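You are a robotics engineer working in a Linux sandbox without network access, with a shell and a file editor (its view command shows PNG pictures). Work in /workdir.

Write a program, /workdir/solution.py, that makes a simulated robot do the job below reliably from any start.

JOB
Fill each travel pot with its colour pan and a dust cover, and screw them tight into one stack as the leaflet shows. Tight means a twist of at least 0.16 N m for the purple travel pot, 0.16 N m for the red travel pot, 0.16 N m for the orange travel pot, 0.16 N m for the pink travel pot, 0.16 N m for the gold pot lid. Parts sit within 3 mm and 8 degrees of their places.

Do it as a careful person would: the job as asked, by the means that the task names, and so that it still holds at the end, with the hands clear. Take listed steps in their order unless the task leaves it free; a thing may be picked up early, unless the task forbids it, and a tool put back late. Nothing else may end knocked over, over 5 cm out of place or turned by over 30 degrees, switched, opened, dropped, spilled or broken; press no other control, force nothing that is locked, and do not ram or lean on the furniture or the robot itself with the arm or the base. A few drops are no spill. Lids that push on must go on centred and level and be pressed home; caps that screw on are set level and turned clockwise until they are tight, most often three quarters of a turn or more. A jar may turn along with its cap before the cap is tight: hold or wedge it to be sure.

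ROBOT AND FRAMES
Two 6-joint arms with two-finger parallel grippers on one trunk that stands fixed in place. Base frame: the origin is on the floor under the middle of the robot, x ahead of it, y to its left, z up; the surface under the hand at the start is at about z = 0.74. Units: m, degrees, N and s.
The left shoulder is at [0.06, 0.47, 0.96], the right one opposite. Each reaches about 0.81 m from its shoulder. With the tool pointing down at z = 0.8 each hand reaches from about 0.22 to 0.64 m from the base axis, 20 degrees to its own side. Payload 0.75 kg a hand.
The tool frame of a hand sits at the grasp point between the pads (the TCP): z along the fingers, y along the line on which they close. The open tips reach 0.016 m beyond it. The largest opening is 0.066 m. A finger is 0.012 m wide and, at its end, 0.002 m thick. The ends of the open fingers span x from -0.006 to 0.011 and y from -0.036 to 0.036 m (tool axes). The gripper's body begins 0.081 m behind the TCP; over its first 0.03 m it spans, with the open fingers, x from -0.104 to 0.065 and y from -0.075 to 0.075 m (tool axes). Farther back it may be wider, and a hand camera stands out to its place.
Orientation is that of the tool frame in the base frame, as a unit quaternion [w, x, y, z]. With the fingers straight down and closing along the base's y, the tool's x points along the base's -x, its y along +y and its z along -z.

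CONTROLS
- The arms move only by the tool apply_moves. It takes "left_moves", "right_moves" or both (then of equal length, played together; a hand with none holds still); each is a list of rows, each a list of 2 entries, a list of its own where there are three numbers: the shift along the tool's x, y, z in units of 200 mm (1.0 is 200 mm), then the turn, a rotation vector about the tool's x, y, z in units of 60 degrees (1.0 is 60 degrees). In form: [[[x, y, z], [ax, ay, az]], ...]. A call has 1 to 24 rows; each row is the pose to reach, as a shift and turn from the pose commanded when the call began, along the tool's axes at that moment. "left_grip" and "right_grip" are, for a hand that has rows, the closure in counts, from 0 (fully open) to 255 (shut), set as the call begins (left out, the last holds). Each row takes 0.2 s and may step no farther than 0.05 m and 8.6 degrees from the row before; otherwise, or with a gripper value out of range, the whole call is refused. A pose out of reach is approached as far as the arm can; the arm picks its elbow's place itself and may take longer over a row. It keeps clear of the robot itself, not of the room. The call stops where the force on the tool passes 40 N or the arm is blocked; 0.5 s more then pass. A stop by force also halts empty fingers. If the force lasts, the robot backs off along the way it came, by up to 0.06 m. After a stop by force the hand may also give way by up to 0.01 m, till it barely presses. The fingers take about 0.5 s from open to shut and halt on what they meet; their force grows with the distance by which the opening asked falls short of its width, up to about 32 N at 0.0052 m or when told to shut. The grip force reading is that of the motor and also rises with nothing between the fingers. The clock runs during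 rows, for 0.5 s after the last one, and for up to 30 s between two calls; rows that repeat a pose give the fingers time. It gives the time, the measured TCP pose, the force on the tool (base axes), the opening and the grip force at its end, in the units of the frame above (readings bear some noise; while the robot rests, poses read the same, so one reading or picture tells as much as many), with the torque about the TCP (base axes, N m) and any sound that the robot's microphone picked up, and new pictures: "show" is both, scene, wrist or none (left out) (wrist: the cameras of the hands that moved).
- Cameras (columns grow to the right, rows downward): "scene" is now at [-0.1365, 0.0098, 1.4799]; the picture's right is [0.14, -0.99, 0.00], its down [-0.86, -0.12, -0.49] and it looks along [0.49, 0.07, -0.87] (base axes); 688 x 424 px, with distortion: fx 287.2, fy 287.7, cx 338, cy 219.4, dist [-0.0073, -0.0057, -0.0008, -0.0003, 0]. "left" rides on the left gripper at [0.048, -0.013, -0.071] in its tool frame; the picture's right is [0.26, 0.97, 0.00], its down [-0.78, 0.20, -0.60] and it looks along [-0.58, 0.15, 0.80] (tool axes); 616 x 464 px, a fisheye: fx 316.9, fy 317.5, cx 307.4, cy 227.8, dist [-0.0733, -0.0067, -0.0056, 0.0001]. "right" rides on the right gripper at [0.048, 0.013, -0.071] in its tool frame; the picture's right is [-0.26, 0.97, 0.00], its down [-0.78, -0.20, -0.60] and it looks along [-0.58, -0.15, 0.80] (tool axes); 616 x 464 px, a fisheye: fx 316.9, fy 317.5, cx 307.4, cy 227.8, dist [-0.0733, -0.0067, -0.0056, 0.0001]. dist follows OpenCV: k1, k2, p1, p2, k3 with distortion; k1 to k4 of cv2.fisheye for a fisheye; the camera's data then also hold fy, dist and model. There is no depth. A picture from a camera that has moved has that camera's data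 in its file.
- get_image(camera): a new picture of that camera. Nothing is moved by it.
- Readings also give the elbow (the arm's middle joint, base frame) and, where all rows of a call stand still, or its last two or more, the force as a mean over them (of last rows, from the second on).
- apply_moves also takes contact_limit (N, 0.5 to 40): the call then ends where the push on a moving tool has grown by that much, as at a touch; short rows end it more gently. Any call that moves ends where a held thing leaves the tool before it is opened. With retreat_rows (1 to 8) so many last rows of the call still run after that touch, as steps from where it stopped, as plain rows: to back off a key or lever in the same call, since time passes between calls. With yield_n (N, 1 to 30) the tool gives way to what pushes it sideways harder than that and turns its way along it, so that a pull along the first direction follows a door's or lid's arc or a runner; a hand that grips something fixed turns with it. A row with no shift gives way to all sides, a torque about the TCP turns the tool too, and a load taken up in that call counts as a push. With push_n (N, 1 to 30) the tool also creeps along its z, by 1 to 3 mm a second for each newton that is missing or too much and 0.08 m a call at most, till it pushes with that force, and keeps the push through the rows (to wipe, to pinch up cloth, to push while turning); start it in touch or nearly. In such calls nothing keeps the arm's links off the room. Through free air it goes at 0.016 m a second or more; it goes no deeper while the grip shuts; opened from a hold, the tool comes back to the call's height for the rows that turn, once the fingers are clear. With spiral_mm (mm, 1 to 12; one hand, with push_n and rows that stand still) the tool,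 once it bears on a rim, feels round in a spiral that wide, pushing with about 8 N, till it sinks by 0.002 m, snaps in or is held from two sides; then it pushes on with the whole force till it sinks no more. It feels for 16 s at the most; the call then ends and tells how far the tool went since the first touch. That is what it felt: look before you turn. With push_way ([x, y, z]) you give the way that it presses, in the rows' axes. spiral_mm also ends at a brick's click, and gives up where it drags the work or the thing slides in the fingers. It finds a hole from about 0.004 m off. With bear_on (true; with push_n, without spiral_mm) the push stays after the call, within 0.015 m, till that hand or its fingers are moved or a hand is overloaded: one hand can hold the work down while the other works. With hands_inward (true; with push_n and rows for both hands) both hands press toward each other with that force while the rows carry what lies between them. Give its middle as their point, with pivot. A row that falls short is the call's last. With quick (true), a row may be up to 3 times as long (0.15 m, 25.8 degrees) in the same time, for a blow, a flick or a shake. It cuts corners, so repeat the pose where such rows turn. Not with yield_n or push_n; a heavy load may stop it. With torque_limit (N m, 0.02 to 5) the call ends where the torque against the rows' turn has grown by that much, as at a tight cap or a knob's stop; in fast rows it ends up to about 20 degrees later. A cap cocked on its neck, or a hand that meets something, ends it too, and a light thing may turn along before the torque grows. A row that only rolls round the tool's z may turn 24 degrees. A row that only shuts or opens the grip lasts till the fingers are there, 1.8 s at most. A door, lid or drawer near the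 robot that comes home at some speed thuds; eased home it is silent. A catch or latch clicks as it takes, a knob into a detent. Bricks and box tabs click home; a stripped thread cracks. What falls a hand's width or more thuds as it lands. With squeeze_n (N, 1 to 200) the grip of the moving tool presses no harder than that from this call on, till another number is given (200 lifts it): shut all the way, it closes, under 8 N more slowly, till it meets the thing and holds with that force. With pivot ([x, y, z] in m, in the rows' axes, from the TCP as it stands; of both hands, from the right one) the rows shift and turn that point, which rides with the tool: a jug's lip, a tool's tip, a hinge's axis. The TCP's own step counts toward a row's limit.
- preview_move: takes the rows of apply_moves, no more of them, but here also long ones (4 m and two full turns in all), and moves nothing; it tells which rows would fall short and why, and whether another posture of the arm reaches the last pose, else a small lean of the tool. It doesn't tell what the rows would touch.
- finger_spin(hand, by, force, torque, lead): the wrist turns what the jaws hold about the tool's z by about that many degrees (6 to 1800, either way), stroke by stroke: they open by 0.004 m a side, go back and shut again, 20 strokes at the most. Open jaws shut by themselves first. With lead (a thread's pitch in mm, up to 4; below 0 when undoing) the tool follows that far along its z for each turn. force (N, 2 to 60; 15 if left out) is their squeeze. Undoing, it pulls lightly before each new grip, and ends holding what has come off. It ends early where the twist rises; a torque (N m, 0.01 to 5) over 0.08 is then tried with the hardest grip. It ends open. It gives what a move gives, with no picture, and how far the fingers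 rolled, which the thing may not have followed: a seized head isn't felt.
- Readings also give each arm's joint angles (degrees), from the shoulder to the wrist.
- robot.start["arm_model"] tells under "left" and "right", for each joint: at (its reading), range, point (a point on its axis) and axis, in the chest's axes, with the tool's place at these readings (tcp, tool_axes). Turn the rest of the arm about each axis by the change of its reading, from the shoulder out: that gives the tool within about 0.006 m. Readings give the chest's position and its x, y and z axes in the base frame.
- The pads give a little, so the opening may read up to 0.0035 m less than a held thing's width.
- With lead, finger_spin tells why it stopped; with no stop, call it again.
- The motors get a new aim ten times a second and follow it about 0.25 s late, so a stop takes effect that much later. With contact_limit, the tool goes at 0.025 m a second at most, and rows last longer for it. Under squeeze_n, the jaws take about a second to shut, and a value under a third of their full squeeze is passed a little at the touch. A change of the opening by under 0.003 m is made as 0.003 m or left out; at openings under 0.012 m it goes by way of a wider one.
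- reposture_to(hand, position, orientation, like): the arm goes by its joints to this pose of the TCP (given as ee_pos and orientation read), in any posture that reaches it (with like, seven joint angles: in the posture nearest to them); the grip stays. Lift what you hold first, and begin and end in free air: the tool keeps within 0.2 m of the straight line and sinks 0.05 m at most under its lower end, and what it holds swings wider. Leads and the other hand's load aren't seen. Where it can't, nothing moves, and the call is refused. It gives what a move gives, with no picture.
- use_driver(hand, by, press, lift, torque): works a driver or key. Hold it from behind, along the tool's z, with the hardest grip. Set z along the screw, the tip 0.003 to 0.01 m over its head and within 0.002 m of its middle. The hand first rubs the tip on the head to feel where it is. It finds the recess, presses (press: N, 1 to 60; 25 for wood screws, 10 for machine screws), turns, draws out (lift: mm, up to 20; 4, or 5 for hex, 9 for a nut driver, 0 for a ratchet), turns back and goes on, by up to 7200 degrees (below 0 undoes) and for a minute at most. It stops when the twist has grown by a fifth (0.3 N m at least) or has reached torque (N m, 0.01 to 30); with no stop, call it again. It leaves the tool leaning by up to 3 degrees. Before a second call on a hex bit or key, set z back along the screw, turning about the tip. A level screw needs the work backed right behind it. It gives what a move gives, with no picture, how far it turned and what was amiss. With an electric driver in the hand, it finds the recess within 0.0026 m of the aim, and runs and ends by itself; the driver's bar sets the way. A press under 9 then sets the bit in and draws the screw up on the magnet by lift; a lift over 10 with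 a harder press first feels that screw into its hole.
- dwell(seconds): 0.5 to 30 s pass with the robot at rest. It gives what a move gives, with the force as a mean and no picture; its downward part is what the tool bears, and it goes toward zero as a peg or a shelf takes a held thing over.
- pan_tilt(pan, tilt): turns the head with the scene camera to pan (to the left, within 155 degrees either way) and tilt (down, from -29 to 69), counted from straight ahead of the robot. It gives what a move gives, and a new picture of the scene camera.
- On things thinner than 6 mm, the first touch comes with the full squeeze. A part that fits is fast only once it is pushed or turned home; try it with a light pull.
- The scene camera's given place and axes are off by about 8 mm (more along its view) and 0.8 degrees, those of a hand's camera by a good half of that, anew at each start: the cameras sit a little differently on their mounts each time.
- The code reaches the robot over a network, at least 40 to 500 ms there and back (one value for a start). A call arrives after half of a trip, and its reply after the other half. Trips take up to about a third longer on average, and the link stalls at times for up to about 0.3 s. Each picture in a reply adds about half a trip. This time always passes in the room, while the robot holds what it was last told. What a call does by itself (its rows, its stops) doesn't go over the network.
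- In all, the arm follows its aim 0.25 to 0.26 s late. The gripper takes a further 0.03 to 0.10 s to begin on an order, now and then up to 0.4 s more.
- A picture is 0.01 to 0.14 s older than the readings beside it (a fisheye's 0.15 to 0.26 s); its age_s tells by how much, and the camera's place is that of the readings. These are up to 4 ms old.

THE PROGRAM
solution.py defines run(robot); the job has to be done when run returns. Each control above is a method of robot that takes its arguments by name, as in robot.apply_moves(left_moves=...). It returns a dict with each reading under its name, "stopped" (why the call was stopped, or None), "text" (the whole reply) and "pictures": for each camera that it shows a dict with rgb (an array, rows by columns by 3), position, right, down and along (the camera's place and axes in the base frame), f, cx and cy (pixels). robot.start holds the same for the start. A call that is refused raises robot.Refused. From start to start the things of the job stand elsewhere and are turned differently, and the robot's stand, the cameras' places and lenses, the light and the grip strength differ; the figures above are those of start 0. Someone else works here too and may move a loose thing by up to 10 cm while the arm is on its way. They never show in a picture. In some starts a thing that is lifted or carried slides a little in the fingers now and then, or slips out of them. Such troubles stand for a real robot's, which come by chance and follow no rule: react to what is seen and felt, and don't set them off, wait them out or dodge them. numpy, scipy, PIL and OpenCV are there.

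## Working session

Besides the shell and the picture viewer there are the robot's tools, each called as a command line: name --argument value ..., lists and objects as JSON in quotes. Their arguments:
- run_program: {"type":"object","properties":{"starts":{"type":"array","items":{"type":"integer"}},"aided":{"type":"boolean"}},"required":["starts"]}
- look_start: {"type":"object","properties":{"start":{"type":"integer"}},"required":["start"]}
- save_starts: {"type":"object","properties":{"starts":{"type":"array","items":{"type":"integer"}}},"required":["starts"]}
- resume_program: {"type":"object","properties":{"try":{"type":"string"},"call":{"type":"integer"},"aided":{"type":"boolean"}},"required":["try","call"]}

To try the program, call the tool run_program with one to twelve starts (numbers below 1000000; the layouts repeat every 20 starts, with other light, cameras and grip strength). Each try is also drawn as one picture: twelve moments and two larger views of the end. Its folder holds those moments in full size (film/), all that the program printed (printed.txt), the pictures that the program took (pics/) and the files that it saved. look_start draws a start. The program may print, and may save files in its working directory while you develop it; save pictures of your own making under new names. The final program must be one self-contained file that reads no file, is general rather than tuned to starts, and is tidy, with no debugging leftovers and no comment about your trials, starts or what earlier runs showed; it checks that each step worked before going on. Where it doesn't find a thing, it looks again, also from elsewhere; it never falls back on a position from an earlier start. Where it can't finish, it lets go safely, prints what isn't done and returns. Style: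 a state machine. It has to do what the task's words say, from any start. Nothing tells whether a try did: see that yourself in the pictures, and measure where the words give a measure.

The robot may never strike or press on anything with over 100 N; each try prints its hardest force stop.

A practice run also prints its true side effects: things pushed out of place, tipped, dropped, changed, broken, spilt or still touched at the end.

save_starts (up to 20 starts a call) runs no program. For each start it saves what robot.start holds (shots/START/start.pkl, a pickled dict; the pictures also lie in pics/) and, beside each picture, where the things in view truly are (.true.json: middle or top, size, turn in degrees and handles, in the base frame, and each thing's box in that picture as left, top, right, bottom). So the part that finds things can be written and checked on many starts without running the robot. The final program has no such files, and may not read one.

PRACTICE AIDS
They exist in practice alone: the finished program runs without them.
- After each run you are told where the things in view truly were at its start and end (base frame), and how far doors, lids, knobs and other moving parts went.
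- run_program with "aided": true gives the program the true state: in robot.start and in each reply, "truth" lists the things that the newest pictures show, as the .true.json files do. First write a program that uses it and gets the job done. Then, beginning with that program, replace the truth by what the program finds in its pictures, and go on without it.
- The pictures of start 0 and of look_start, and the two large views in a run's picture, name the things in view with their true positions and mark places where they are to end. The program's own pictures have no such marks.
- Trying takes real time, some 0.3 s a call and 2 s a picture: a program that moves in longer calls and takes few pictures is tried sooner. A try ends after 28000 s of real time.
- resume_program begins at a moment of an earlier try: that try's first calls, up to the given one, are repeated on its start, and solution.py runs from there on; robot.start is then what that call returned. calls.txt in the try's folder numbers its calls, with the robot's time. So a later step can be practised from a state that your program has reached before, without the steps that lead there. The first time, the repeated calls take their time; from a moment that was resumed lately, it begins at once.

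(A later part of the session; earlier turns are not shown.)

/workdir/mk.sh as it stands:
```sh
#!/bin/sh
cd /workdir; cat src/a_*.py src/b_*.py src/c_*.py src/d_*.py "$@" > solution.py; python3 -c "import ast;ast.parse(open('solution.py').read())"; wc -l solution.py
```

```bash
cd /workdir && cat src/b_view.py
```

```text
HUES = {"purple": (-100, -42), "pink": (-42, -6), "red": (-6, 10), "orange": (10, 29)}
WOOD = np.array([200.0, 160.0, 115.0])

# One finger in the tool frame as x, y beyond its inner face, z.
FINGER_EDGES = MM * np.array([[[-2.14, 0.09, 14.2], [-27.22, 7.09, -55.9]], [[4.98, -0.14, 16.1], [-4.19, 0.13, 15.8]],
                              [[8.83, 3.4, 13.3], [15.36, 17.46, -19.1]]])
FINGER_OUTLINE = MM * np.array([[-4.5, 0, 16], [7, 0, 16.5], [9, 3.4, 13.3], [15.4, 17.5, -19], [18, 23, -33], [19, 41, -34],
                                [21, 44, -47], [5, 60, -80], [-33, 8, -72]])


def circle(radius, height, count):
    angle = np.arange(count) * 2 * np.pi / count
    return np.stack([radius * np.cos(angle), radius * np.sin(angle), np.full(count, height)], axis=1)


def sample(image, pixels):
    grid = np.atleast_3d(pixels.astype(np.float32)) if pixels.ndim == 3 else pixels.astype(np.float32)[None]
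    values = cv2.remap(image, grid, None, cv2.INTER_LINEAR)
    return values if pixels.ndim == 3 else values[0]


def greyness(rgb):
    return 200 * rgb.min(axis=-1) / (rgb.max(axis=-1) + 10)


def wooden(hue, saturation, value):
    return (abs(hue - 32) < 7) & (abs(saturation - 0.42) < 0.14) & (value > 0.4)


def lattice(span, way, other_span, other_way, step=0.0008):
    a, b = np.meshgrid(np.arange(-span, span, step), np.arange(-other_span, other_span, step))
    return np.outer(a, way) + np.outer(b, other_way)


def upright(axis):
    """A frame whose third axis is the given one."""
    side = unit(cross(axis, np.array([1.0, 0, 0])))
    return np.array([cross(side, axis), side, axis]).T


class Shape:
    """A round part in mm: its solid rings (inner and outer radius, bottom, top), the circles that show as edges
    (radius, height, and +1, -1 or 0 for the near, the far or both sides), circles that lie on its paint, and its
    grip (width, height of the fingertips, and how far above them the pads bear)."""

    def __init__(self, solids, edges, paint, grip, metal_rim=False):
        self.width, self.tips, self.bearing = MM * np.array(grip)
        self.opening = min(self.width + 0.016, OPEN)
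        self.solids = MM * np.array(solids)
        self.edges = [(MM * radius, MM * height, side) for radius, height, side in edges]
        self.paint = np.vstack([circle(MM * radius, MM * height, 32) for radius, height in paint])
        self.metal_rim = metal_rim
        self.radius, self.height = self.solids[:, 1].max(), self.solids[:, 3].max()

    def visible(self, points, eye):
        along = points[:, None] + unit(eye - points)[:, None] * np.arange(1, 45)[:, None] * MM
        radial, height = np.hypot(along[..., 0], along[..., 1]), along[..., 2]
        hidden = [(radial > a) & (radial < b) & (height > c) & (height < d) for a, b, c, d in self.solids]
        return ~np.any(hidden, axis=(0, 2))

    def outline(self, eye, count):
        points = np.vstack([circle(radius, height, count) for radius, height, _ in self.edges])
        sides = np.repeat([side for _, _, side in self.edges], count)
        facing = (unit(points[:, :2]) * unit(eye - points)[:, :2]).sum(axis=1)
        return points[self.visible(points, eye) & (sides * facing >= 0.1 * abs(sides))]


POT_SOLIDS = [(0, 24.9, 0, 24.5), (19.25, 21.8, 0, 31.3)]
POT_OUTSIDE = [(21.8, 31.3, -1), (24.9, 24.5, -1), (24.9, 0, 1)]
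POT = Shape(POT_SOLIDS, [(19.25, 31.3, 0)] + POT_OUTSIDE, [(20.5, 31.3), (24.45, 8), (24.45, 16)], (49.8, 4, 12))
BALM = Shape(POT_SOLIDS, [(19.0, 26.5, -1), (19.25, 31.3, 1)] + POT_OUTSIDE, [(21.8, 28), (23, 24.6), (24.45, 16)], (49.8, 4, 12))
SHOULDER = Shape(POT_SOLIDS[:1], [(24.9, 24.5, 0)], [(23, 24.6)], (49.8, 4, 12))
PAN = Shape([(0, 18, 0, 10.5)], [(17.6, 10.5, 0)], [(14, 10.5)], (36, 5, 4), metal_rim=True)
COVER = Shape([(0, 18.55, 0, 1), (0, 6, 0, 10)], [(18.55, 1, 0)], [(15, 1)], (11, 3.5, 4))
LID = Shape([(0, 25, 0, 11), (0, 23, 0, 13)], [(24.5, 12.3, -1), (23.1, 13, 1), (24.9, 0, 1)], [(21, 13), (10, 13)], (50, 3, 6))


class Fit:
    """Where a picture shows a part: the middle of its foot, its axis and how well its edges agree."""

    def __init__(self, view, shape, place, axis, support, information):
        self.view, self.shape, self.place, self.axis, self.support = view, shape, place, axis, support
        position, turn = view.camera()
        self.name, self.seen = None, turn.T @ (place - position)
        way, distance = unit(self.seen), np.linalg.norm(self.seen)
        pixel = distance / view.focal[0]
        spread = np.linalg.inv(turn.T @ information @ turn + np.eye(3) / 0.05 ** 2) + (0.25 * pixel) ** 2 * np.eye(3)
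        spread += (0.35 * pixel * distance / shape.radius) ** 2 * np.outer(way, way)
        self.weight = np.linalg.cholesky(np.linalg.inv(spread)).T


class View:
    """A picture of a hand's camera with the joint angles at which it was taken."""

    def __init__(self, hand):
        picture = hand.reply["pictures"][hand.name]
        self.hand, self.q, self.width = hand, hand.q.copy(), hand.width
        self.focal = np.array([picture["f"], picture["fy"]])
        self.centre = np.array([picture["cx"] + 0.9, picture["cy"] + 0.3])
        self.dist = picture["dist"]
        self.image = cv2.GaussianBlur(picture["rgb"].astype(np.float32), (0, 0), 0.7)
        hue, saturation, value = cv2.split(cv2.cvtColor(self.image / 255, cv2.COLOR_RGB2HSV))
        wood = (abs(hue - 32) < 9) & (abs(saturation - 0.38) < 0.16) & (value > 0.45)
        self.gain = WOOD / np.median(self.image[wood], axis=0) if wood.sum() > 3000 else np.ones(3)
        self.mask_fingers()

    def camera(self):
        (p, r), (offset, turn) = self.hand.pose(self.q), self.hand.mount()
        return p + r @ offset, r @ turn

    def pixels(self, points, camera=None):
        position, turn = camera or self.camera()
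        local = (points - position) @ turn
        radial = np.hypot(local[..., 0], local[..., 1]) + 1e-12
        angle = np.minimum(np.arctan2(radial, local[..., 2]), 1.35)
        bent = angle * np.polyval(np.r_[self.dist[::-1], 1], angle * angle)
        return local[..., :2] * (bent / radial)[..., None] * self.focal + self.centre

    def finger_points(self, points):
        moved = points + [0, self.width / 2, 0]
        return np.array([moved, moved * [1, -1, 1]])

    def mask_fingers(self):
        mask = np.zeros(self.image.shape[:2], np.uint8)
        cv2.circle(mask, tuple(self.centre.astype(int).tolist()), 300, 1, -1)
        share = np.linspace(0, 1, 8)[:, None]
        ring = FINGER_OUTLINE[:, None] * (1 - share) + np.roll(FINGER_OUTLINE, -1, axis=0)[:, None] * share
        for finger in self.finger_points(ring.reshape(-1, 3)):
            cv2.fillPoly(mask, [np.round(self.pixels(finger, self.hand.mount())).astype(np.int32)], 0)
        self.mask = cv2.erode(mask, np.ones((9, 9)), borderValue=0).astype(np.float32)

    def shows(self, pixels):
        return sample(self.mask, pixels) > 0.99

    def colours(self, rgb):
        """Hue, saturation and value with the table's wood as the reference for cast and exposure."""
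        hsv = cv2.cvtColor(np.float32(rgb * self.gain / 255).reshape(-1, 1, 3), cv2.COLOR_RGB2HSV).reshape(np.shape(rgb))
        return (hsv[..., 0] + 120) % 360 - 120, hsv[..., 1], hsv[..., 2]

    def normals(self, points, tangents, camera):
        pixels = self.pixels(points, camera)
        along = unit(self.pixels(points + 1e-4 * tangents, camera) - pixels)
        return pixels, along[:, ::-1] * [-1, 1]

    def edges(self, pixels, normals, reach, ridge=False):
        """Offset along each normal to the nearest strong edge or grey line, and its strength."""
        steps = np.arange(-reach - 1, reach + 1.01, 0.5)
        lines = sample(self.image, pixels[:, None] + normals[:, None] * steps[:, None])
        if ridge:
            grey = greyness(lines)
            response = 2 * grey[:, 2:-2] - 0.5 * (grey[:, :-4] + grey[:, 4:])
            response = (response - response.min(axis=1, keepdims=True)) / 2
        else:
            response = np.linalg.norm(lines[:, 3:-1] - lines[:, 1:-3], axis=2)
        steps = steps[2:-2]
        before, middle, after = response[:, :-2], response[:, 1:-1], response[:, 2:]
        peaks = middle * (middle >= before) * (middle >= after)
        best = np.arange(len(pixels)), np.argmax(peaks * np.exp(-0.5 * (steps[1:-1] / reach) ** 2), axis=1)
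        bend = np.minimum(before[best] - 2 * middle[best] + after[best], -1e-6)
        return steps[1:-1][best[1]] + 0.25 * np.clip((before[best] - after[best]) / bend, -1, 1), peaks[best]

    def fit(self, shape, place, axis=UP, spread=(0.01, 0.01, 0.003), lean=1e-4, reaches=(3, 2, 2)):
        """Fits a part's edges, starting from a guess that is good to the given spread and lean."""
        camera, frame = self.camera(), upright(axis)
        count = int(np.clip(9 / np.linalg.norm(place - camera[0]), 28, 90))
        prior = np.diag(1 / np.r_[spread, lean, lean] ** 2)
        state = np.zeros(5)
        for reach in reaches:
            turn, foot = rot(frame[:, :2] @ state[3:]) @ frame, place + state[:3]
            local = shape.outline(turn.T @ (camera[0] - foot), count)
            arms = local @ turn.T
            pixels, normals = self.normals(foot + arms, unit(cross(turn[:, 2], arms)), camera)
            offsets, strengths = self.edges(pixels, normals, reach, shape.metal_rim)
            shown = self.shows(pixels)
            if shown.mean() < 0.3:
                return None
            slope = np.stack([((self.pixels(foot + arms + step, camera) - pixels) * normals).sum(axis=1) / 1e-5
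                              for step in 1e-5 * np.eye(3)], axis=1)
            jac = np.hstack([slope, cross(arms, slope) @ frame[:, :2]])
            found, step = shown & (strengths > 4), np.zeros(5)
            for scale in (reach, reach / 2, reach / 4, reach / 4):
                weights = found / (1 + ((offsets - jac @ step) / scale) ** 2) / 0.7 ** 2
                normal = jac.T @ (jac * weights[:, None])
                step = np.linalg.solve(normal + prior, jac.T @ (weights * offsets) - prior @ state)
            state += step
        support = (found & (abs(offsets - jac @ step) < 0.9)).sum() / max(shown.sum(), 0.6 * len(shown))
        return Fit(self, shape, place + state[:3], rot(frame[:, :2] @ state[3:]) @ axis, support, normal[:3, :3])

    def search(self, shape, place, shifts, axis=UP):
        """Tries a part at shifted places, and gives the one where its outline lies best on the picture's edges."""
        camera, frame = self.camera(), upright(axis)
        arms = shape.outline(frame.T @ (camera[0] - place), 36) @ frame.T
        normals = 1.5 * self.normals(place + arms, unit(cross(axis, arms)), camera)[1]
        pixels = self.pixels(place + shifts[:, None] + arms, camera)
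        outside, inside, shown = sample(self.image, pixels + normals), sample(self.image, pixels - normals), self.shows(pixels)
        if shape.metal_rim:
            contrast = 2 * greyness(sample(self.image, pixels)) - greyness(outside) - greyness(inside)
        else:
            contrast = np.linalg.norm(outside - inside, axis=2)
        scores = (np.clip(contrast, 0, 40) * shown).sum(axis=1) / np.maximum(shown.sum(axis=1), 0.6 * len(arms))
        return place + shifts[scores.argmax()]

    def locate(self, shape, place, span, height_spread=0.0015):
        """Fits an upright part that stands within a span of a place."""
        place = self.search(shape, place, lattice(span, np.eye(3)[0], span, np.eye(3)[1]))
        return self.fit(shape, place, spread=(0.003, 0.003, height_spread), reaches=(3, 2, 2))

    def hide(self, shape, place, axis):
        """Takes a held part out of the picture."""
        points = np.vstack([circle(outer + 0.0015, height, 24) for _, outer, *heights in shape.solids for height in heights])
        cv2.fillConvexPoly(self.mask, cv2.convexHull(np.int32(self.pixels(place + points @ upright(axis).T))), 0)

    def keep_within(self, points):
        inside = cv2.fillConvexPoly(np.zeros_like(self.mask), np.int32(np.round(self.pixels(points))), 1)
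        self.mask *= inside

    def paint(self, shape, place, points):
        """Hue, saturation and value at those points of a part that can be seen."""
        pixels = self.pixels(place + points)
        seen = shape.visible(points, self.camera()[0] - place) & self.shows(pixels)
        return [channel[seen] for channel in self.colours(sample(self.image, pixels))]

    def name_of(self, shape, place):
        """The part that a shape standing at this place would be by its colours, if any."""
        hue, saturation, value = self.paint(shape, place, shape.paint)
        if len(hue) < 14:
            return None
        if shape is LID:
            matches = {"lid": ((hue > 37) & (hue < 70) & (value > 0.55)) | (value > 1.1)}
        elif shape is COVER:
            matches = {"cover": (saturation < 0.2) & (value > 0.55)}
        elif shape is BALM:
            middle = self.paint(shape, place, circle(0.007, 0.029, 12))[2]
            matches = {"black pot": (value < 0.5) & (saturation < 0.6) & (middle.sum() > 0.7 * len(middle))}
        else:
            typical = np.percentile(hue[:16], 30) + 25 * min(np.median(saturation) - 0.5, 0)
            matches = {colour + (" pot" if shape is POT else " pan"):
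                       (abs(hue - typical) < 45) & (saturation > (0.52 if colour == "orange" else 0.16))
                       & ~wooden(hue, saturation, value) for colour, (low, high) in HUES.items() if low <= typical < high}
        return next((name for name, match in matches.items() if match.mean() > 0.75), None)

    def on_wood(self, shape, place):
        around = wooden(*self.paint(shape, place, circle(shape.radius + 0.006, 0, 32)))
        return len(around) >= 8 and around.mean() >= 0.4

    def detect(self, shapes=(POT, BALM, PAN, COVER, LID), height_spread=0.002):
        """Finds the parts that stand on the table by their round tops, seen from straight above."""
        position = self.camera()[0]
        cell, level = 0.0015, TABLE + 0.015
        half = min(1.3 * (position[2] - level), 0.36)
        span = np.arange(-half, half, cell)
        grid = np.dstack([*np.meshgrid(position[0] + span, position[1] + span), np.full((len(span),) * 2, level)])
        pixels = self.pixels(grid)
        usable = np.float32(self.shows(pixels) & (np.hypot(span, span[:, None]) < half))
        plan = sample(self.image, pixels)
        gx, gy = cv2.Sobel(plan, -1, 1, 0) / 8, cv2.Sobel(plan, -1, 0, 1) / 8
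        norm = usable / ((gx * gx + gy * gy).sum(axis=2) + 6.0 ** 2)
        fields = (gx * gx - gy * gy).sum(axis=2) * norm, 2 * (gx * gy).sum(axis=2) * norm
        rows, columns = np.mgrid[-24:25, -24:25]
        angle, fits = 2 * np.arctan2(rows, columns), []
        for shape in shapes:
            radius, height, _ = shape.edges[0]
            scale = (position[2] - level) / (position[2] - TABLE - height)
            ring = np.exp(-0.5 * ((np.hypot(rows, columns) - radius * scale / cell) / 0.8) ** 2)
            ring /= ring.sum()
            score = cv2.filter2D(fields[0], -1, ring * np.cos(angle)) + cv2.filter2D(fields[1], -1, ring * np.sin(angle))
            score /= np.maximum(cv2.filter2D(usable, -1, ring), 0.7)
            for top in grid[(score > 0.3) & (score == cv2.dilate(score, np.ones((13, 13))))]:
                place = position + (top - position) / scale - UP * height
                fit = self.name_of(shape, place) and self.on_wood(shape, place) and self.fit(shape, place, spread=(0.01, 0.01, height_spread))
                if fit and fit.support > 0.6:
                    fit.name = self.name_of(shape, fit.place)
                    fits += [fit] * bool(fit.name)
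        kept = []
        for fit in sorted(fits, key=lambda f: -f.support - f.shape.radius / 0.02):
            if all(np.linalg.norm(fit.place - other.place) > 0.03 for other in kept):
                kept.append(fit)
        return kept


def fit_mount(hand, views):
    """Finds how the camera sits on the hand from the edges of the fingers."""
    share = [np.linspace(0, 1, count)[:, None] for count in (14, 5, 12)]
    points = np.vstack([a + (b - a) * t for (a, b), t in zip(FINGER_EDGES, share)])
    ahead = np.vstack([a + (b - a) * (t + 0.01) for (a, b), t in zip(FINGER_EDGES, share)])
    view = views[0]
    points, ahead = view.finger_points(points).reshape(-1, 3), view.finger_points(ahead).reshape(-1, 3)
    tangents = unit(ahead - points)
    grey = np.minimum(np.max([v.image.max(axis=2) for v in views], axis=0), 130)
    pixels, normals = view.normals(points, tangents, hand.nominal_mount)
    middles = view.pixels(view.finger_points(FINGER_EDGES.mean(axis=(0, 1))), hand.nominal_mount)
    outward = normals * np.sign(((pixels - np.repeat(middles, len(points) // 2, axis=0)) * normals).sum(axis=1))[:, None]
    shifts = MM * np.mgrid[-12:13:1.5, -12:13:1.5, -12:13:1.5].reshape(3, -1).T
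    trials = view.pixels(points - shifts[:, None], hand.nominal_mount)
    contrast = (sample(grey, trials + 3 * outward) - sample(grey, trials - 3 * outward)).mean(axis=1)
    error = np.r_[shifts[contrast.argmax()], 0, 0, 0]
    expected, prior = np.array([0, 0, 0, -0.006, -0.002, 0]), np.diag(1 / np.repeat([0.004, 0.005], 3) ** 2)
    for reach in (6, 4, 3, 3):
        pixels, normals = view.normals(points, tangents, hand.mount(error))
        found = np.array([v.edges(pixels, normals, reach) for v in views])
        offsets = np.array([np.median(o[s >= np.median(s)]) for o, s in found.transpose(2, 1, 0)])
        jac = np.stack([((view.pixels(points, hand.mount(error + step)) - pixels) * normals).sum(axis=1) / 1e-6
                        for step in 1e-6 * np.eye(6)], axis=1)
        step = np.zeros(6)
        for scale in (reach, reach / 3, reach / 6):
            weights = 1 / (1 + ((offsets - jac @ step) / scale) ** 2) / 0.6 ** 2
            normal = jac.T @ (jac * weights[:, None]) + prior
            step = np.linalg.solve(normal, jac.T @ (weights * offsets) - prior @ (error - expected))
        error += step
    hand.error[9:], hand.finger_fit = error, (error, normal)
    for v in views:
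        v.mask_fingers()
    return np.median(abs(offsets - jac @ step))
```

```bash
cd /workdir && cat src/c_bench.py; cat dev/hook.py; cat dev/p1.py; cat dev/sum.py
```

```text
TILTS = (0, 8, 15, 21, 27, 33, 39, 45)


def group(fits, radius):
    """Groups the sightings of the same part."""
    groups = []
    for fit in sorted(fits, key=lambda f: -f.support):
        for members in groups:
            if members[0].name == fit.name and np.linalg.norm((members[0].place - fit.place)[:2]) < radius:
                members.append(fit)
                break
        else:
            groups.append([fit])
    return groups


def calibrate(hands, groups, scales):
    """Adjusts the joint offsets, base shift and camera mount of both arms until all sightings of each part agree.
    Each picture may be off a little on its own. Returns the places of the parts and the median misfit."""
    views = list(dict.fromkeys(fit.view for members in groups for fit in members))
    first_place, first_view = 30, 30 + 2 * len(groups)
    spread = np.r_[np.tile(np.r_[DEG * np.array([2, 2, 2, 4, 3, 4]), [0.003] * 3, np.ones(6)], 2), np.ones(2 * len(groups)),
                   np.tile(np.repeat([0.0003, 0.0014], 3), len(views))]
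    state = np.r_[hands[0].error, hands[1].error, np.ravel([np.median([f.place[:2] for f in g], axis=0) for g in groups]),
                  np.zeros(6 * len(views))]
    expected, prior = np.zeros(len(state)), np.diag(1 / spread ** 2)
    expected[first_place:first_view] = state[first_place:first_view]
    for k, hand in enumerate(hands):
        mount = slice(15 * k + 9, 15 * k + 15)
        expected[mount], prior[mount, mount] = hand.finger_fit
    for scale in scales:
        normal, gradient, misfits = prior.copy(), prior @ (state - expected), []
        frames = {view: (view.camera(), view.hand.chain(view.q + view.hand.error[:6])) for view in views}
        for number, members in enumerate(groups):
            spot = first_place + 2 * number + np.arange(2)
            place = np.r_[state[spot], TABLE]
            for fit in members:
                (position, turn), (_, tool, axes, points) = frames[fit.view]
                own = first_view + 6 * views.index(fit.view) + np.arange(6)
                line = place - position
                loose = np.vstack([np.eye(3), cross(np.eye(3), line)]).T
                moves = np.vstack([cross(axes, place - points - fit.view.hand.error[6:9]), np.eye(3), tool.T, cross(tool.T, line)]).T
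                jac = fit.weight @ turn.T @ np.hstack([-moves, np.eye(3)[:, :2], -loose])
                miss = fit.weight @ (turn.T @ (line - loose @ state[own]) - fit.seen)
                columns = np.r_[15 * hands.index(fit.view.hand) + np.arange(15), spot, own]
                weight = 1 / (1 + miss @ miss / scale ** 2)
                normal[np.ix_(columns, columns)] += weight * jac.T @ jac
                gradient[columns] += weight * jac.T @ miss
                misfits.append(np.linalg.norm(miss))
        state -= np.linalg.solve(normal, gradient)
        hands[0].error, hands[1].error = state[:15].copy(), state[15:30].copy()
    return [np.r_[xy, TABLE] for xy in state[first_place:first_view].reshape(-1, 2)], np.median(misfits)


class Part:
    def __init__(self, name, shape, place, height=None):
        self.name, self.shape, self.place, self.height = name, shape, place, height or shape.height


class Load:
    """A part in a hand: its foot and its axis in the tool frame."""

    def __init__(self, hand, part, foot):
        position, turn = hand.pose()
        self.hand, self.part, self.foot, self.axis = hand, part, turn.T @ (foot - position), turn.T @ UP

    def place(self):
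        position, turn = self.hand.pose()
        return position + turn @ self.foot

    def tilt(self):
        """The tilt of the hand at which the part is level."""
        return np.arctan2(-self.axis[0], -self.axis[2]) / DEG

    def balls(self):
        ring = np.vstack([circle(self.part.shape.radius - 0.005, 0.005, 10), [0, 0, 0.005]])
        return np.c_[self.foot + ring @ upright(self.axis).T, np.full(len(ring), 0.005)]


class Bench:
    """The loose parts, the bare wood, and the room that all other things leave. Wherever a picture shows wood,
    the line of sight is free."""

    CORNER, CELL = np.array([0.1, -0.7, TABLE]), np.array([0.005, 0.005, 0.01])

    def __init__(self, views, parts):
        self.parts = parts
        cells = self.CORNER + self.CELL * np.moveaxis(np.mgrid[:160, :280, :1], 0, -1)[:, :, 0]
        heights = np.full(cells.shape[:2], 0.13)
        for view in views:
            wood = cv2.erode(np.float32(wooden(*view.colours(view.image))) * view.mask, np.ones((3, 3)))
            for level in np.arange(0, 0.13, 0.01):
                heights[(sample(wood, view.pixels(cells + level * UP)) > 0.99) & (heights > level)] = level
        for part in parts:
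            heights[apart(cells, part.place) < part.shape.radius + 0.012] = 0
        heights = ndimage.grey_opening(heights, size=(3, 3))
        near, right = np.min([part.place[:2] for part in parts], axis=0)
        left = cells[0, (heights[cells[:, 0, 0] > near] == 0).sum(axis=0) > 30, 1].max()
        standing = ndimage.distance_transform_edt(heights == 0) * self.CELL[0] > 0.034
        standing &= (cells[..., 0] > near) & (cells[..., 1] > right - 0.03) & (cells[..., 1] < left)
        self.spots = cells[::2, ::2][standing[::2, ::2]]
        heights[(cells[..., 0] < near - 0.02) | (cells[..., 1] > left - 0.01)] = 0
        blobs, _ = ndimage.label(heights > 0.125)
        leaflets = ndimage.binary_dilation((blobs > 0) & (np.bincount(blobs.ravel())[blobs] > 400), iterations=4) & (heights > 0)
        heights[leaflets] = np.minimum(1.4 * self.CELL[0] * np.cumsum(leaflets, axis=0), 0.23)[leaflets]
        heights[cells[..., 0] < 0.175] = 0.1
        self.heights = heights
        self.field = ndimage.distance_transform_edt(np.arange(32) * self.CELL[2] >= heights[..., None], sampling=self.CELL)

    def named(self, name):
        return [part for part in self.parts if part.name == name]

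    def others(self, *parts):
        return [part for part in self.parts if part not in parts]

    def room(self, hand, stances, width, parts):
        """How far the hand keeps from the surroundings and the given parts."""
        points, radii = hand.balls(stances, width)
        gaps = ndimage.map_coordinates(self.field, np.moveaxis((points - self.CORNER) / self.CELL, -1, 0), order=1, mode="nearest")
        for part in parts:
            beside, above = apart(points, part.place) - part.shape.radius, points[..., 2] - TABLE - part.height
            gaps = np.minimum(gaps, np.hypot(np.maximum(beside, 0), np.maximum(above, 0)))
        return (gaps - radii).min(axis=-1)

    def sightings(self, view, stack):
        """What a picture shows on the table, apart from the stack and what it hides."""
        eye, found = view.camera()[0], []
        for fit in view.detect():
            line = fit.place + fit.shape.height * UP + np.linspace(0, 1, 60)[:, None] * (eye - fit.place - fit.shape.height * UP)
            if not (stack and ((apart(line, stack.place) < 0.03) & (line[:, 2] < TABLE + stack.height + 0.015)).any()):
                found.append(fit)
        return found

    def route(self, hand, goal, parts):
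        """The lowest arch to a stance that keeps clear of everything."""
        share = (1 - np.cos(np.linspace(0, np.pi, 41)))[:, None] / 2
        line = hand.stance() * (1 - share) + goal * share
        best = -np.inf, None
        for height in np.arange(0, 0.2, 0.01):
            path = hand.drawn_in(line + RISE * height * np.sin(np.pi * share).clip(0) ** 0.35)
            room = self.room(hand, path, hand.width if hand.load else OPEN, parts)
            ends = [room[end] + 0.2 * np.linalg.norm(path[:, :3] - path[end, :3], axis=1) for end in (0, -1)]
            spare = (room - np.minimum(np.minimum(*ends), 0.015)).min()
            if spare > best[0]:
                best = spare, path[1:]
            if spare > -0.002:
                break
        return best[1]

    def grasp(self, hand, shape, place, tilt, parts):
        """Cost and stance of the best grip on a part at a place with a given tilt."""
        swings = np.arange(-150.0, 151, 10)
        stances = gripping(hand, shape, place, swings, tilt)
        usable = hand.reaches(stances) & hand.reaches(stances + HOVER * RISE)
        if not usable.any():
            return np.inf, None
        stances = stances[usable]
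        column = stances[:, None] + RISE * HOVER * np.array([[0], [0.4]])
        room = np.minimum(self.room(hand, column, shape.opening, parts).min(axis=1), self.room(hand, stances + HOVER * RISE, OPEN, parts))
        costs = tilt / 25 + abs(stances[:, 3]) / 400 + (np.maximum(0.014 - room, 0) / 0.007) ** 2
        for k in np.argsort(costs)[:4]:
            if room[k] > 0.002 and hand.can_take(stances[k]):
                return costs[k], stances[k]
        return np.inf, None

    def best_grasp(self, hands, shape, place, parts):
        return min(self.grasp(hand, shape, place, tilt, parts)[0] for hand in hands for tilt in TILTS)

    def plan_move(self, hands, part, spots, costs, further=lambda spot: 0):
        """The cheapest way to carry a part to one of the spots: hand, grip, spot and the swing there."""
        others, best = self.others(part), (np.inf, None)
        for hand in hands:
            for tilt in TILTS:
                cost, stance = self.grasp(hand, part.shape, part.place, tilt, others)
                within = np.flatnonzero(hand.reaches(gripping(hand, part.shape, spots, 0, tilt) + HOVER * RISE))
                for k in within[np.argsort(costs[within])][:40:5]:
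                    if cost + costs[k] < best[0]:
                        more, there = self.grasp(hand, part.shape, spots[k], tilt, others)
                        total = cost + costs[k] + more + further(spots[k])
                        best = min(best, (total, there is not None and (hand, stance, spots[k], there[3])), key=lambda option: option[0])
        return best[1]

    def rest_for(self, hand, site):
        """A spot near the hand where it can put its load down, and the swing there."""
        part = hand.load.part
        spots, costs = self.free_spots(part, site)
        costs += 5 * apart(spots, hand.stance()) + 4 * apart(spots, hand.shoulder)
        for spot in spots[np.argsort(costs)][::3]:
            cost, stance = self.grasp(hand, part.shape, spot, np.clip(hand.load.tilt(), -15, 45), self.others(part))
            if cost < 4:
                return spot, stance[3]
        raise Trouble("no place to put the %s down" % part.name)

    def free_spots(self, part, site):
        """Spots where a part can stand clear of the site, with a cost for distance and crowding."""
        gaps = np.min([apart(self.spots, other.place) - other.shape.radius for other in self.others(part)], axis=0) - part.shape.radius
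        free = (gaps > 0.016) & (apart(self.spots, site) > 0.1)
        return self.spots[free], 3 * apart(self.spots[free], part.place) + 25 * np.maximum(0.04 - gaps[free], 0)

    def hold_height(self, hand, place, parts, lowest=0.0):
        """The lowest height at which a level hand gets at the stack."""
        for height in np.arange(max(lowest, TABLE + 0.08), TABLE + 0.125, 0.005):
            way = hand.way_out(holding(hand, place, height))
            if self.room(hand, way, OPEN, parts).min() > 0.006 and all(map(hand.can_take, way)):
                return height
        return np.inf


def gripping(hand, shape, foot, swing, tilt):
    height = shape.tips + shape.bearing * np.cos(tilt * DEG) + 0.004 * np.sin(tilt * DEG)
    return hand.bringing(np.array([0, 0, 0.016 - shape.bearing]), foot + height * UP, swing, tilt)


def holding(hand, place, height):
    """The stance in which a level hand holds the stack."""
    return hand.bringing(np.array([0, 0, 0.005]), np.r_[place[:2], height], 0, 90)


# ---- development hooks
import pickle as _pk, time as _t, traceback as _tb, functools as _ft
np.set_printoptions(precision=2,suppress=True,linewidth=220)
_T0=_t.time(); _LOG=[]; _J=[None]; _OUT=open('trace.txt','w'); _ST=['']
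def _p(*a): print(*a,file=_OUT,flush=True)
def _short(n):
    if 'dust' in n: return 'cover'
    if 'gold' in n: return 'lid'
    if 'travel' in n or 'balm' in n or 'colour pan' in n: return n.split()[0]+' '+n.split()[-1]
_vi=View.__init__
def _view(self,hand):
    _vi(self,hand)
    if _LOG and _LOG[-1]['reply'] is hand.reply and _LOG[-1]['hand']==hand.name: return
    pic=dict(hand.reply['pictures'][hand.name]); j=_J[0]
    pic['rgb']=cv2.imencode('.png',pic['rgb'])[1]
    L=hand.load
    _LOG.append(dict(reply=hand.reply,hand=hand.name,q=hand.q.copy(),width=hand.width,pic=pic,truth=hand.reply.get('truth'),tag=_ST[0] if hand.reply is not hand.robot.start else 'start',error=hand.error.copy(),
        load=L and (L.part.name,L.foot.copy(),L.axis.copy()),done=j and j.done,stack=j and j.stack and j.stack.place.copy(),parts=j and j.bench and [(p.name,p.place.copy()) for p in j.bench.parts]))
    s=''
    if j and j.stack is not None and hand.reply.get('truth'):
        T=[t for t in hand.reply['truth'] if _short(t['name']) and apart(np.array(t['centre']),j.stack.place)<0.03]
        s=' | '.join(f"{_short(t['name'])} {np.round(np.array(t['centre'])*1000).astype(int)} t{t['tilt']} y{t['yaw']:.0f}" for t in sorted(T,key=lambda t:t['centre'][2])[-3:])
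    _p(f'   view {len(_LOG)-1} {hand.name}',s)
View.__init__=_view
_hr=Hand.read; _N=[0]
def _read(self,reply):
    _hr(self,reply)
    if hasattr(self,'aim'):
        _N[0]+=1
        ex=[l for l in reply['text'].split('\n') if l and not l.startswith(('left_','right_','clock','chest','head','taken','left joints','right joints'))]
        _p(f"  #{_N[0]} {reply['clock']} {self.name[0]} st {self.stance()*[1000,1000,1000,1,1]} w {self.width*1000:.1f} F {reply[self.name+'_wrist_force']} M {reply[self.name+'_moment']}",ex or '',reply['stopped'] or '')
Hand.read=_read
_hg=Hand.go
def _go(self,*st,**k):
    _hg(self,*st,**k); _p('     miss',(self.stance()-st[-1])*[1000,1000,1000,1,1],'lag',(self.aim-self.q-self.band(self.q)[0])/DEG)
Hand.go=_go
def _wrap(name):
    f=getattr(Job,name)
    @_ft.wraps(f)
    def g(self,*a,**k):
        _J[0]=self; old=_ST[0]; _ST[0]=name
        d=' '.join(getattr(x,'name','') for x in a if hasattr(x,'name') and x.name)
        if name not in _QUIET: _p(name.upper(),self.done,d,'real %.0f'%(_t.time()-_T0))
        if name=='find_load': L=a[0].hand.load; was=L.foot.copy(),L.axis.copy()
        if name=='find_top': was=self.stack.place+a[1]*PITCH*UP
        if name=='find_part': was=a[1].place.copy()
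        try: r=f(self,*a,**k)
        finally: _ST[0]=old
        if isinstance(r,Fit):
            h=r.view.hand; p,R=h.pose()
            if name=='find_load': _p('   held: support %.2f'%r.support,'foot',1000*h.load.foot,'d',1000*(h.load.foot-was[0]),'axis',h.load.axis[:2]/DEG,'was',was[1][:2]/DEG)
            elif name=='find_filling': _p('   filling: support %.2f'%r.support,1000*(r.place-self.top))
            else: _p('   %s: support %.2f'%(name,r.support),1000*r.place,'moved',1000*(r.place-was))
        elif name in _QUIET: _p('NOTE',name,'failed')
        if name=='search': _p('NOTE',[(p.name,(p.place[:2]*1000).astype(int).tolist()) for p in self.bench.parts])
        if name=='choose_site': _p('site',self.site,self.builder.name)
        return r
    setattr(Job,name,g)
_QUIET=('find_load','find_top','find_part','find_filling')
for _n in [n for n in vars(Job) if n[0]!='_' and n not in 'run park travel close let_go take run_down lower_stack carry look_at_stack come_over_mouth tour take_stock withdraw'.split()]: _wrap(_n)
_hroll=Hand.roll
def _roll(self,a,*b,**k):
    r=_hroll(self,a,*b,**k); _p('     roll %.0f lag %.2f'%(a,r)); return r
Hand.roll=_roll
_ti=Trouble.__init__
def _tr(self,*a): _ti(self,*a); _tb.extract_stack()[-2][2] not in('solve','joints') and _p('TROUBLE',*a)
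Trouble.__init__=_tr
_run=run
def run(robot):
    t=_t.time()
    try: _run(robot)
    except BaseException as e:
        _p(_tb.format_exc()); print('ERR',repr(e),_tb.extract_tb(e.__traceback__)[-1][1:3])
    print('done',_J[0].done,'calls',_N[0],'views',len(_LOG),'real %.0f'%(_t.time()-t))
    for v in _LOG: del v['reply']
    _pk.dump(dict(log=_LOG,start={k:v for k,v in robot.start.items() if k!='pictures'}),open('log.pkl','wb'))
exec(open('dev/d9.py').read().split("if __name__")[0]); exec(open('src/d_job.py').read())
class Dry(Job):
    def __init__(s,H,b):
        s.hands=list(H.values()); s.bench=b; s.done=0; s.stack=None; s.out=[]
    def pick(s,hand,part,st): s.held=part; s.out.append(f'{hand.name[0]}:{part.name}@{st[3]:.0f}/{st[4]:.0f}')
    def put(s,hand,spot,swing): s.held.place=spot; s.out[-1]+=f'->{spot[:2]}'
    def set_on(s):
        s.bench.parts.remove(s.held); s.done+=1; s.stack.height=pots_on(s.done)*PITCH+POT.height
        if s.held.shape in (POT,LID):
            h=s.bench.hold_height(s.holder,s.site,s.bench.others(s.stack),TABLE+PITCH*pots_on(s.done)-0.016); s.out.append(f'H{h and round(h,3)}')
        return s.fetch
    fill=set_on
    def finish(s): pass
for s in map(int,sys.argv[1:]):
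    H,b=bench_of(s)
    if len(b.parts)<14: continue
    j=Dry(H,b); st=j.choose_site; t=time.time()
    try:
        while st and len(j.out)<60: st=st()
    except Trouble as e: print('TROUBLE',e)
    print(s,j.builder.name,j.site[:2],len(j.out)-18,'%.0fs'%(time.time()-t),' '.join(o for o in j.out if '->' in o or o[0]=='H'))
import sys,re,glob
def summ(path):
    out=[];cur=None
    for l in open(path):
        l=l.rstrip()
        m=re.match(r'([A-Z_]+) (\d+) (.*?) ?real',l)
        if m:
            if m.group(1) in('FETCH','LOOK_AT_STACK'): continue
            cur=[f'{m.group(1)}{m.group(2)} {m.group(3)}'.strip()]; out.append(cur); n=0; continue
        if cur is None: continue
        m=re.match(r'\s+held: support (\S+) foot \[(.*?)\] d \[(.*?)\] axis \[(.*?)\] was \[(.*?)\]',l)
        if m:
            d=list(map(float,m.group(3).split())); a=list(map(float,m.group(4).split())); w=list(map(float,m.group(5).split()))
            cur.append('held%s d(%.1f,%.1f) a(%.1f,%.1f)'%(m.group(1),d[0],d[2],a[0]-w[0],a[1]-w[1])); continue
        m=re.match(r'\s+(find_top|find_part): support (\S+) .* moved \[(.*?)\]',l)
        if m: cur.append('%s%s(%s)'%(m.group(1)[5:],m.group(2),','.join('%.1f'%float(x) for x in m.group(3).split()))); continue
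        m=re.match(r'\s+filling: support (\S+) \[(.*?)\]',l)
        if m: cur.append('fill%s(%s)'%(m.group(1),','.join('%.1f'%float(x) for x in m.group(2).split()))); continue
        m=re.match(r'\s+roll (\S+) lag (\S+)',l)
        if m:
            a,g=float(m.group(1)),float(m.group(2))
            if a>0: cur.append('%.1f'%g if a<=20 else 'R%.1f'%g)
            elif a<-20: cur.append('|')
            continue
        if l.startswith(('TROUBLE','site','NOTE')): cur.append(l)
        m=re.match(r'\s+#\d+.*\] +(\[?[\'"].*|[a-zA-Z].*)$',l)
        if m and not m.group(1).startswith('M ['): cur.append('!'+m.group(1)[:160])
    return out
for p in sorted(glob.glob(f'runs/{sys.argv[1]}*/trace.txt')):
    print('==',p)
    for c in summ(p):
        s=' '.join(c)
        if len(sys.argv)<3 or re.search(sys.argv[2],s): print(s)
```

```bash
cd /workdir && sed -i 's/s.done=0; s.stack=None; s.out=\[\]/s.done=0; s.stack=None; s.out=[]; s.carries=0/' dev/p1.py && time python3 dev/p1.py 0 1 2 3 5 6 7 8 9 2>&1 | tail -20; cat dev/d9.py | head -40; ls runs shots
```

```text
0 right [ 0.45 -0.13] 9 1s r:cover@0/0->[ 0.56 -0.2 ] r:black pot@0/8->[ 0.45 -0.13] l:purple pot@0/0->[0.36 0.03] H0.825 l:red pot@0/0->[0.29 0.07] H0.825 l:red pan@0/15->[0.35 0.04] l:orange pot@0/0->[0.29 0.07] H0.825 l:pink pot@0/8->[0.33 0.05] H0.825 l:pink pan@0/0->[0.41 0.  ] l:cover@0/0->[0.33 0.05] H0.85
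1 right [ 0.34 -0.14] 8 1s r:black pot@0/0->[ 0.34 -0.14] H0.82 l:purple pan@0/33->[ 0.42 -0.01] H0.82 l:red pan@0/0->[0.35 0.04] r:orange pot@0/15->[ 0.59 -0.22] H0.82 r:orange pan@0/8->[ 0.54 -0.14] r:cover@0/21->[ 0.53 -0.12] l:pink pot@0/0->[0.39 0.01] H0.825 r:cover@0/39->[ 0.55 -0.15] H0.85
2 left [0.33 0.2 ] 9 2s l:pink pot@0/0->[0.35 0.01] r:black pot@0/21->[0.37 0.1 ] l:black pot@10/0->[0.33 0.2 ] r:purple pot@0/0->[ 0.31 -0.06] H0.825 H0.825 l:cover@0/15->[0.45 0.03] H0.82 r:orange pan@0/0->[ 0.31 -0.06] r:cover@0/27->[0.47 0.05] H0.825 r:pink pan@0/0->[0.41 0.  ] r:cover@-120/8->[ 0.32 -0.06] H0.85
3 right [ 0.45 -0.09] 6 1s r:black pot@0/0->[ 0.45 -0.09] H0.84 r:purple pan@0/15->[ 0.58 -0.2 ] r:red pot@0/33->[ 0.54 -0.14] H0.84 l:orange pot@0/0->[0.33 0.05] H0.84 H0.825 l:cover@20/0->[0.37 0.02] l:lid@0/21->[0.4  0.01] H0.85
5 right [ 0.45 -0.09] 6 2s r:black pot@0/8->[ 0.45 -0.09] r:purple pot@0/8->[ 0.54 -0.14] H0.825 l:red pot@0/8->[ 0.34 -0.07] H0.825 H0.82 l:pink pot@0/33->[ 0.38 -0.01] H0.825 r:cover@0/27->[ 0.56 -0.17] l:lid@0/0->[0.36 0.03] H0.85
6 left [0.37 0.06] 8 2s l:black pot@0/0->[0.37 0.06] H0.82 r:purple pan@0/0->[ 0.29 -0.03] H0.82 r:red pan@0/0->[ 0.34 -0.04] H0.82 l:orange pan@0/27->[0.53 0.12] r:cover@0/0->[ 0.29 -0.07] H0.825 r:pink pan@0/0->[ 0.35 -0.04] r:cover@0/0->[ 0.35 -0.04] r:lid@0/21->[ 0.31 -0.05] H0.85
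7 right [ 0.42 -0.08] 9 1s r:cover@0/0->[ 0.52 -0.13] r:black pot@0/0->[ 0.42 -0.08] l:purple pot@0/0->[0.31 0.01] H0.825 l:red pot@0/8->[ 0.31 -0.04] H0.825 l:orange pot@0/27->[ 0.31 -0.02] H0.825 l:pink pot@0/0->[0.3  0.06] H0.825 r:pink pan@0/15->[ 0.53 -0.12] l:cover@10/0->[0.34 0.04] l:lid@0/8->[0.35 0.03] H0.85
8 right [ 0.39 -0.15] 7 1s r:purple pan@0/0->[ 0.49 -0.2 ] r:black pot@0/0->[ 0.39 -0.15] H0.825 l:red pot@0/15->[ 0.41 -0.04] H0.825 l:orange pot@0/0->[ 0.38 -0.02] H0.825 r:pink pot@0/27->[ 0.54 -0.14] H0.825 l:cover@0/0->[0.38 0.02] l:lid@0/0->[0.3  0.06] H0.85
9 right [ 0.38 -0.17] 12 2s r:red pan@0/0->[ 0.38 -0.27] l:black pot@0/21->[ 0.47 -0.05] r:black pot@70/0->[ 0.38 -0.17] l:purple pot@0/21->[ 0.47 -0.05] H0.83 r:purple pan@0/27->[ 0.57 -0.21] r:red pot@0/8->[ 0.55 -0.15] H0.83 r:cover@0/21->[ 0.57 -0.18] H0.83 r:orange pan@0/15->[ 0.62 -0.3 ] r:cover@0/33->[ 0.52 -0.11] l:pink pot@0/0->[0.38 0.02] H0.825 l:cover@0/33->[ 0.49 -0.07] l:lid@30/27->[ 0.4  -0.06] H0.85
exec(open('dev/off.py').read())
SV=pickle.load(open('dev/surv.pkl','rb'))
SH={'pot':POT,'pan':PAN,'cover':COVER,'lid':LID}
def bench_of(s):
    H,V=load(f'runs/017_start{s}/log.pkl')
    for n,h in H.items(): h.error,h.finger_fit=SV[s]['err'][n]
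    V=[v for v in V if v.tag not in (5,6)]
    for v in V: v.mask_fingers()
    parts=[]
    for n,c,p in sorted(SV[s]['parts'],key=lambda x:-x[1]):
        if all(apart(p,q.place)>0.03 for q in parts) and len(parts)<14: parts.append(Part(n,BALM if 'black' in n else SH[n.split()[-1]],p))
    return H,Bench(V,parts)
def show(b):
    im=cv2.applyColorMap(np.uint8(b.heights/0.23*255),cv2.COLORMAP_JET); im=cv2.resize(im,None,fx=2,fy=2,interpolation=0)
    f=lambda p:(int((p[1]+0.7)/0.0025)+1,int((p[0]-0.1)/0.0025)+1)
    for p in b.spots: cv2.circle(im,f(p),0,(0,255,0),-1)
    for p in b.parts: cv2.circle(im,f(p.place),int(p.shape.radius/0.0025),(255,255,255),1)
    return im[::-1,::-1].copy()
if __name__=='__main__':
    ims=[]
    for s in range(9):
        t=time.time();H,b=bench_of(s); print(s,len(b.spots),round(time.time()-t,1)); ims.append(show(b))
    sheet(ims,3,'view/a.png',1)
runs:
002_start1
003_start0
004_start0
004_start5
005_start1
006_start1
007_start1
008_start1
009_start1
009_start10
009_start11
009_start14
009_start15
009_start19
009_start2
009_start3
009_start4
009_start7
010_start1
011_start1
011_start2
011_start3
011_start4
012_start1
012_start2
013_start1
014_start1
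015_start1
016_start1
017_start0
017_start1
017_start2
017_start3
017_start4
017_start5
017_start6
017_start7
017_start8
017_start9
018_start1
019_start1
020_start1
020_start2
020_start6
020_start8
021_start1
022_start10
022_start14
022_start6
022_start8

shots:
0
1
10
11
12
13
14
15
16
17
18
19
2
3
4
5
6
7
8
9
real	0m18.916s
user	0m18.882s
sys	0m0.408s
```

```bash
cd /workdir && ./mk.sh dev/hook.py
```

```text
1388 solution.py
```

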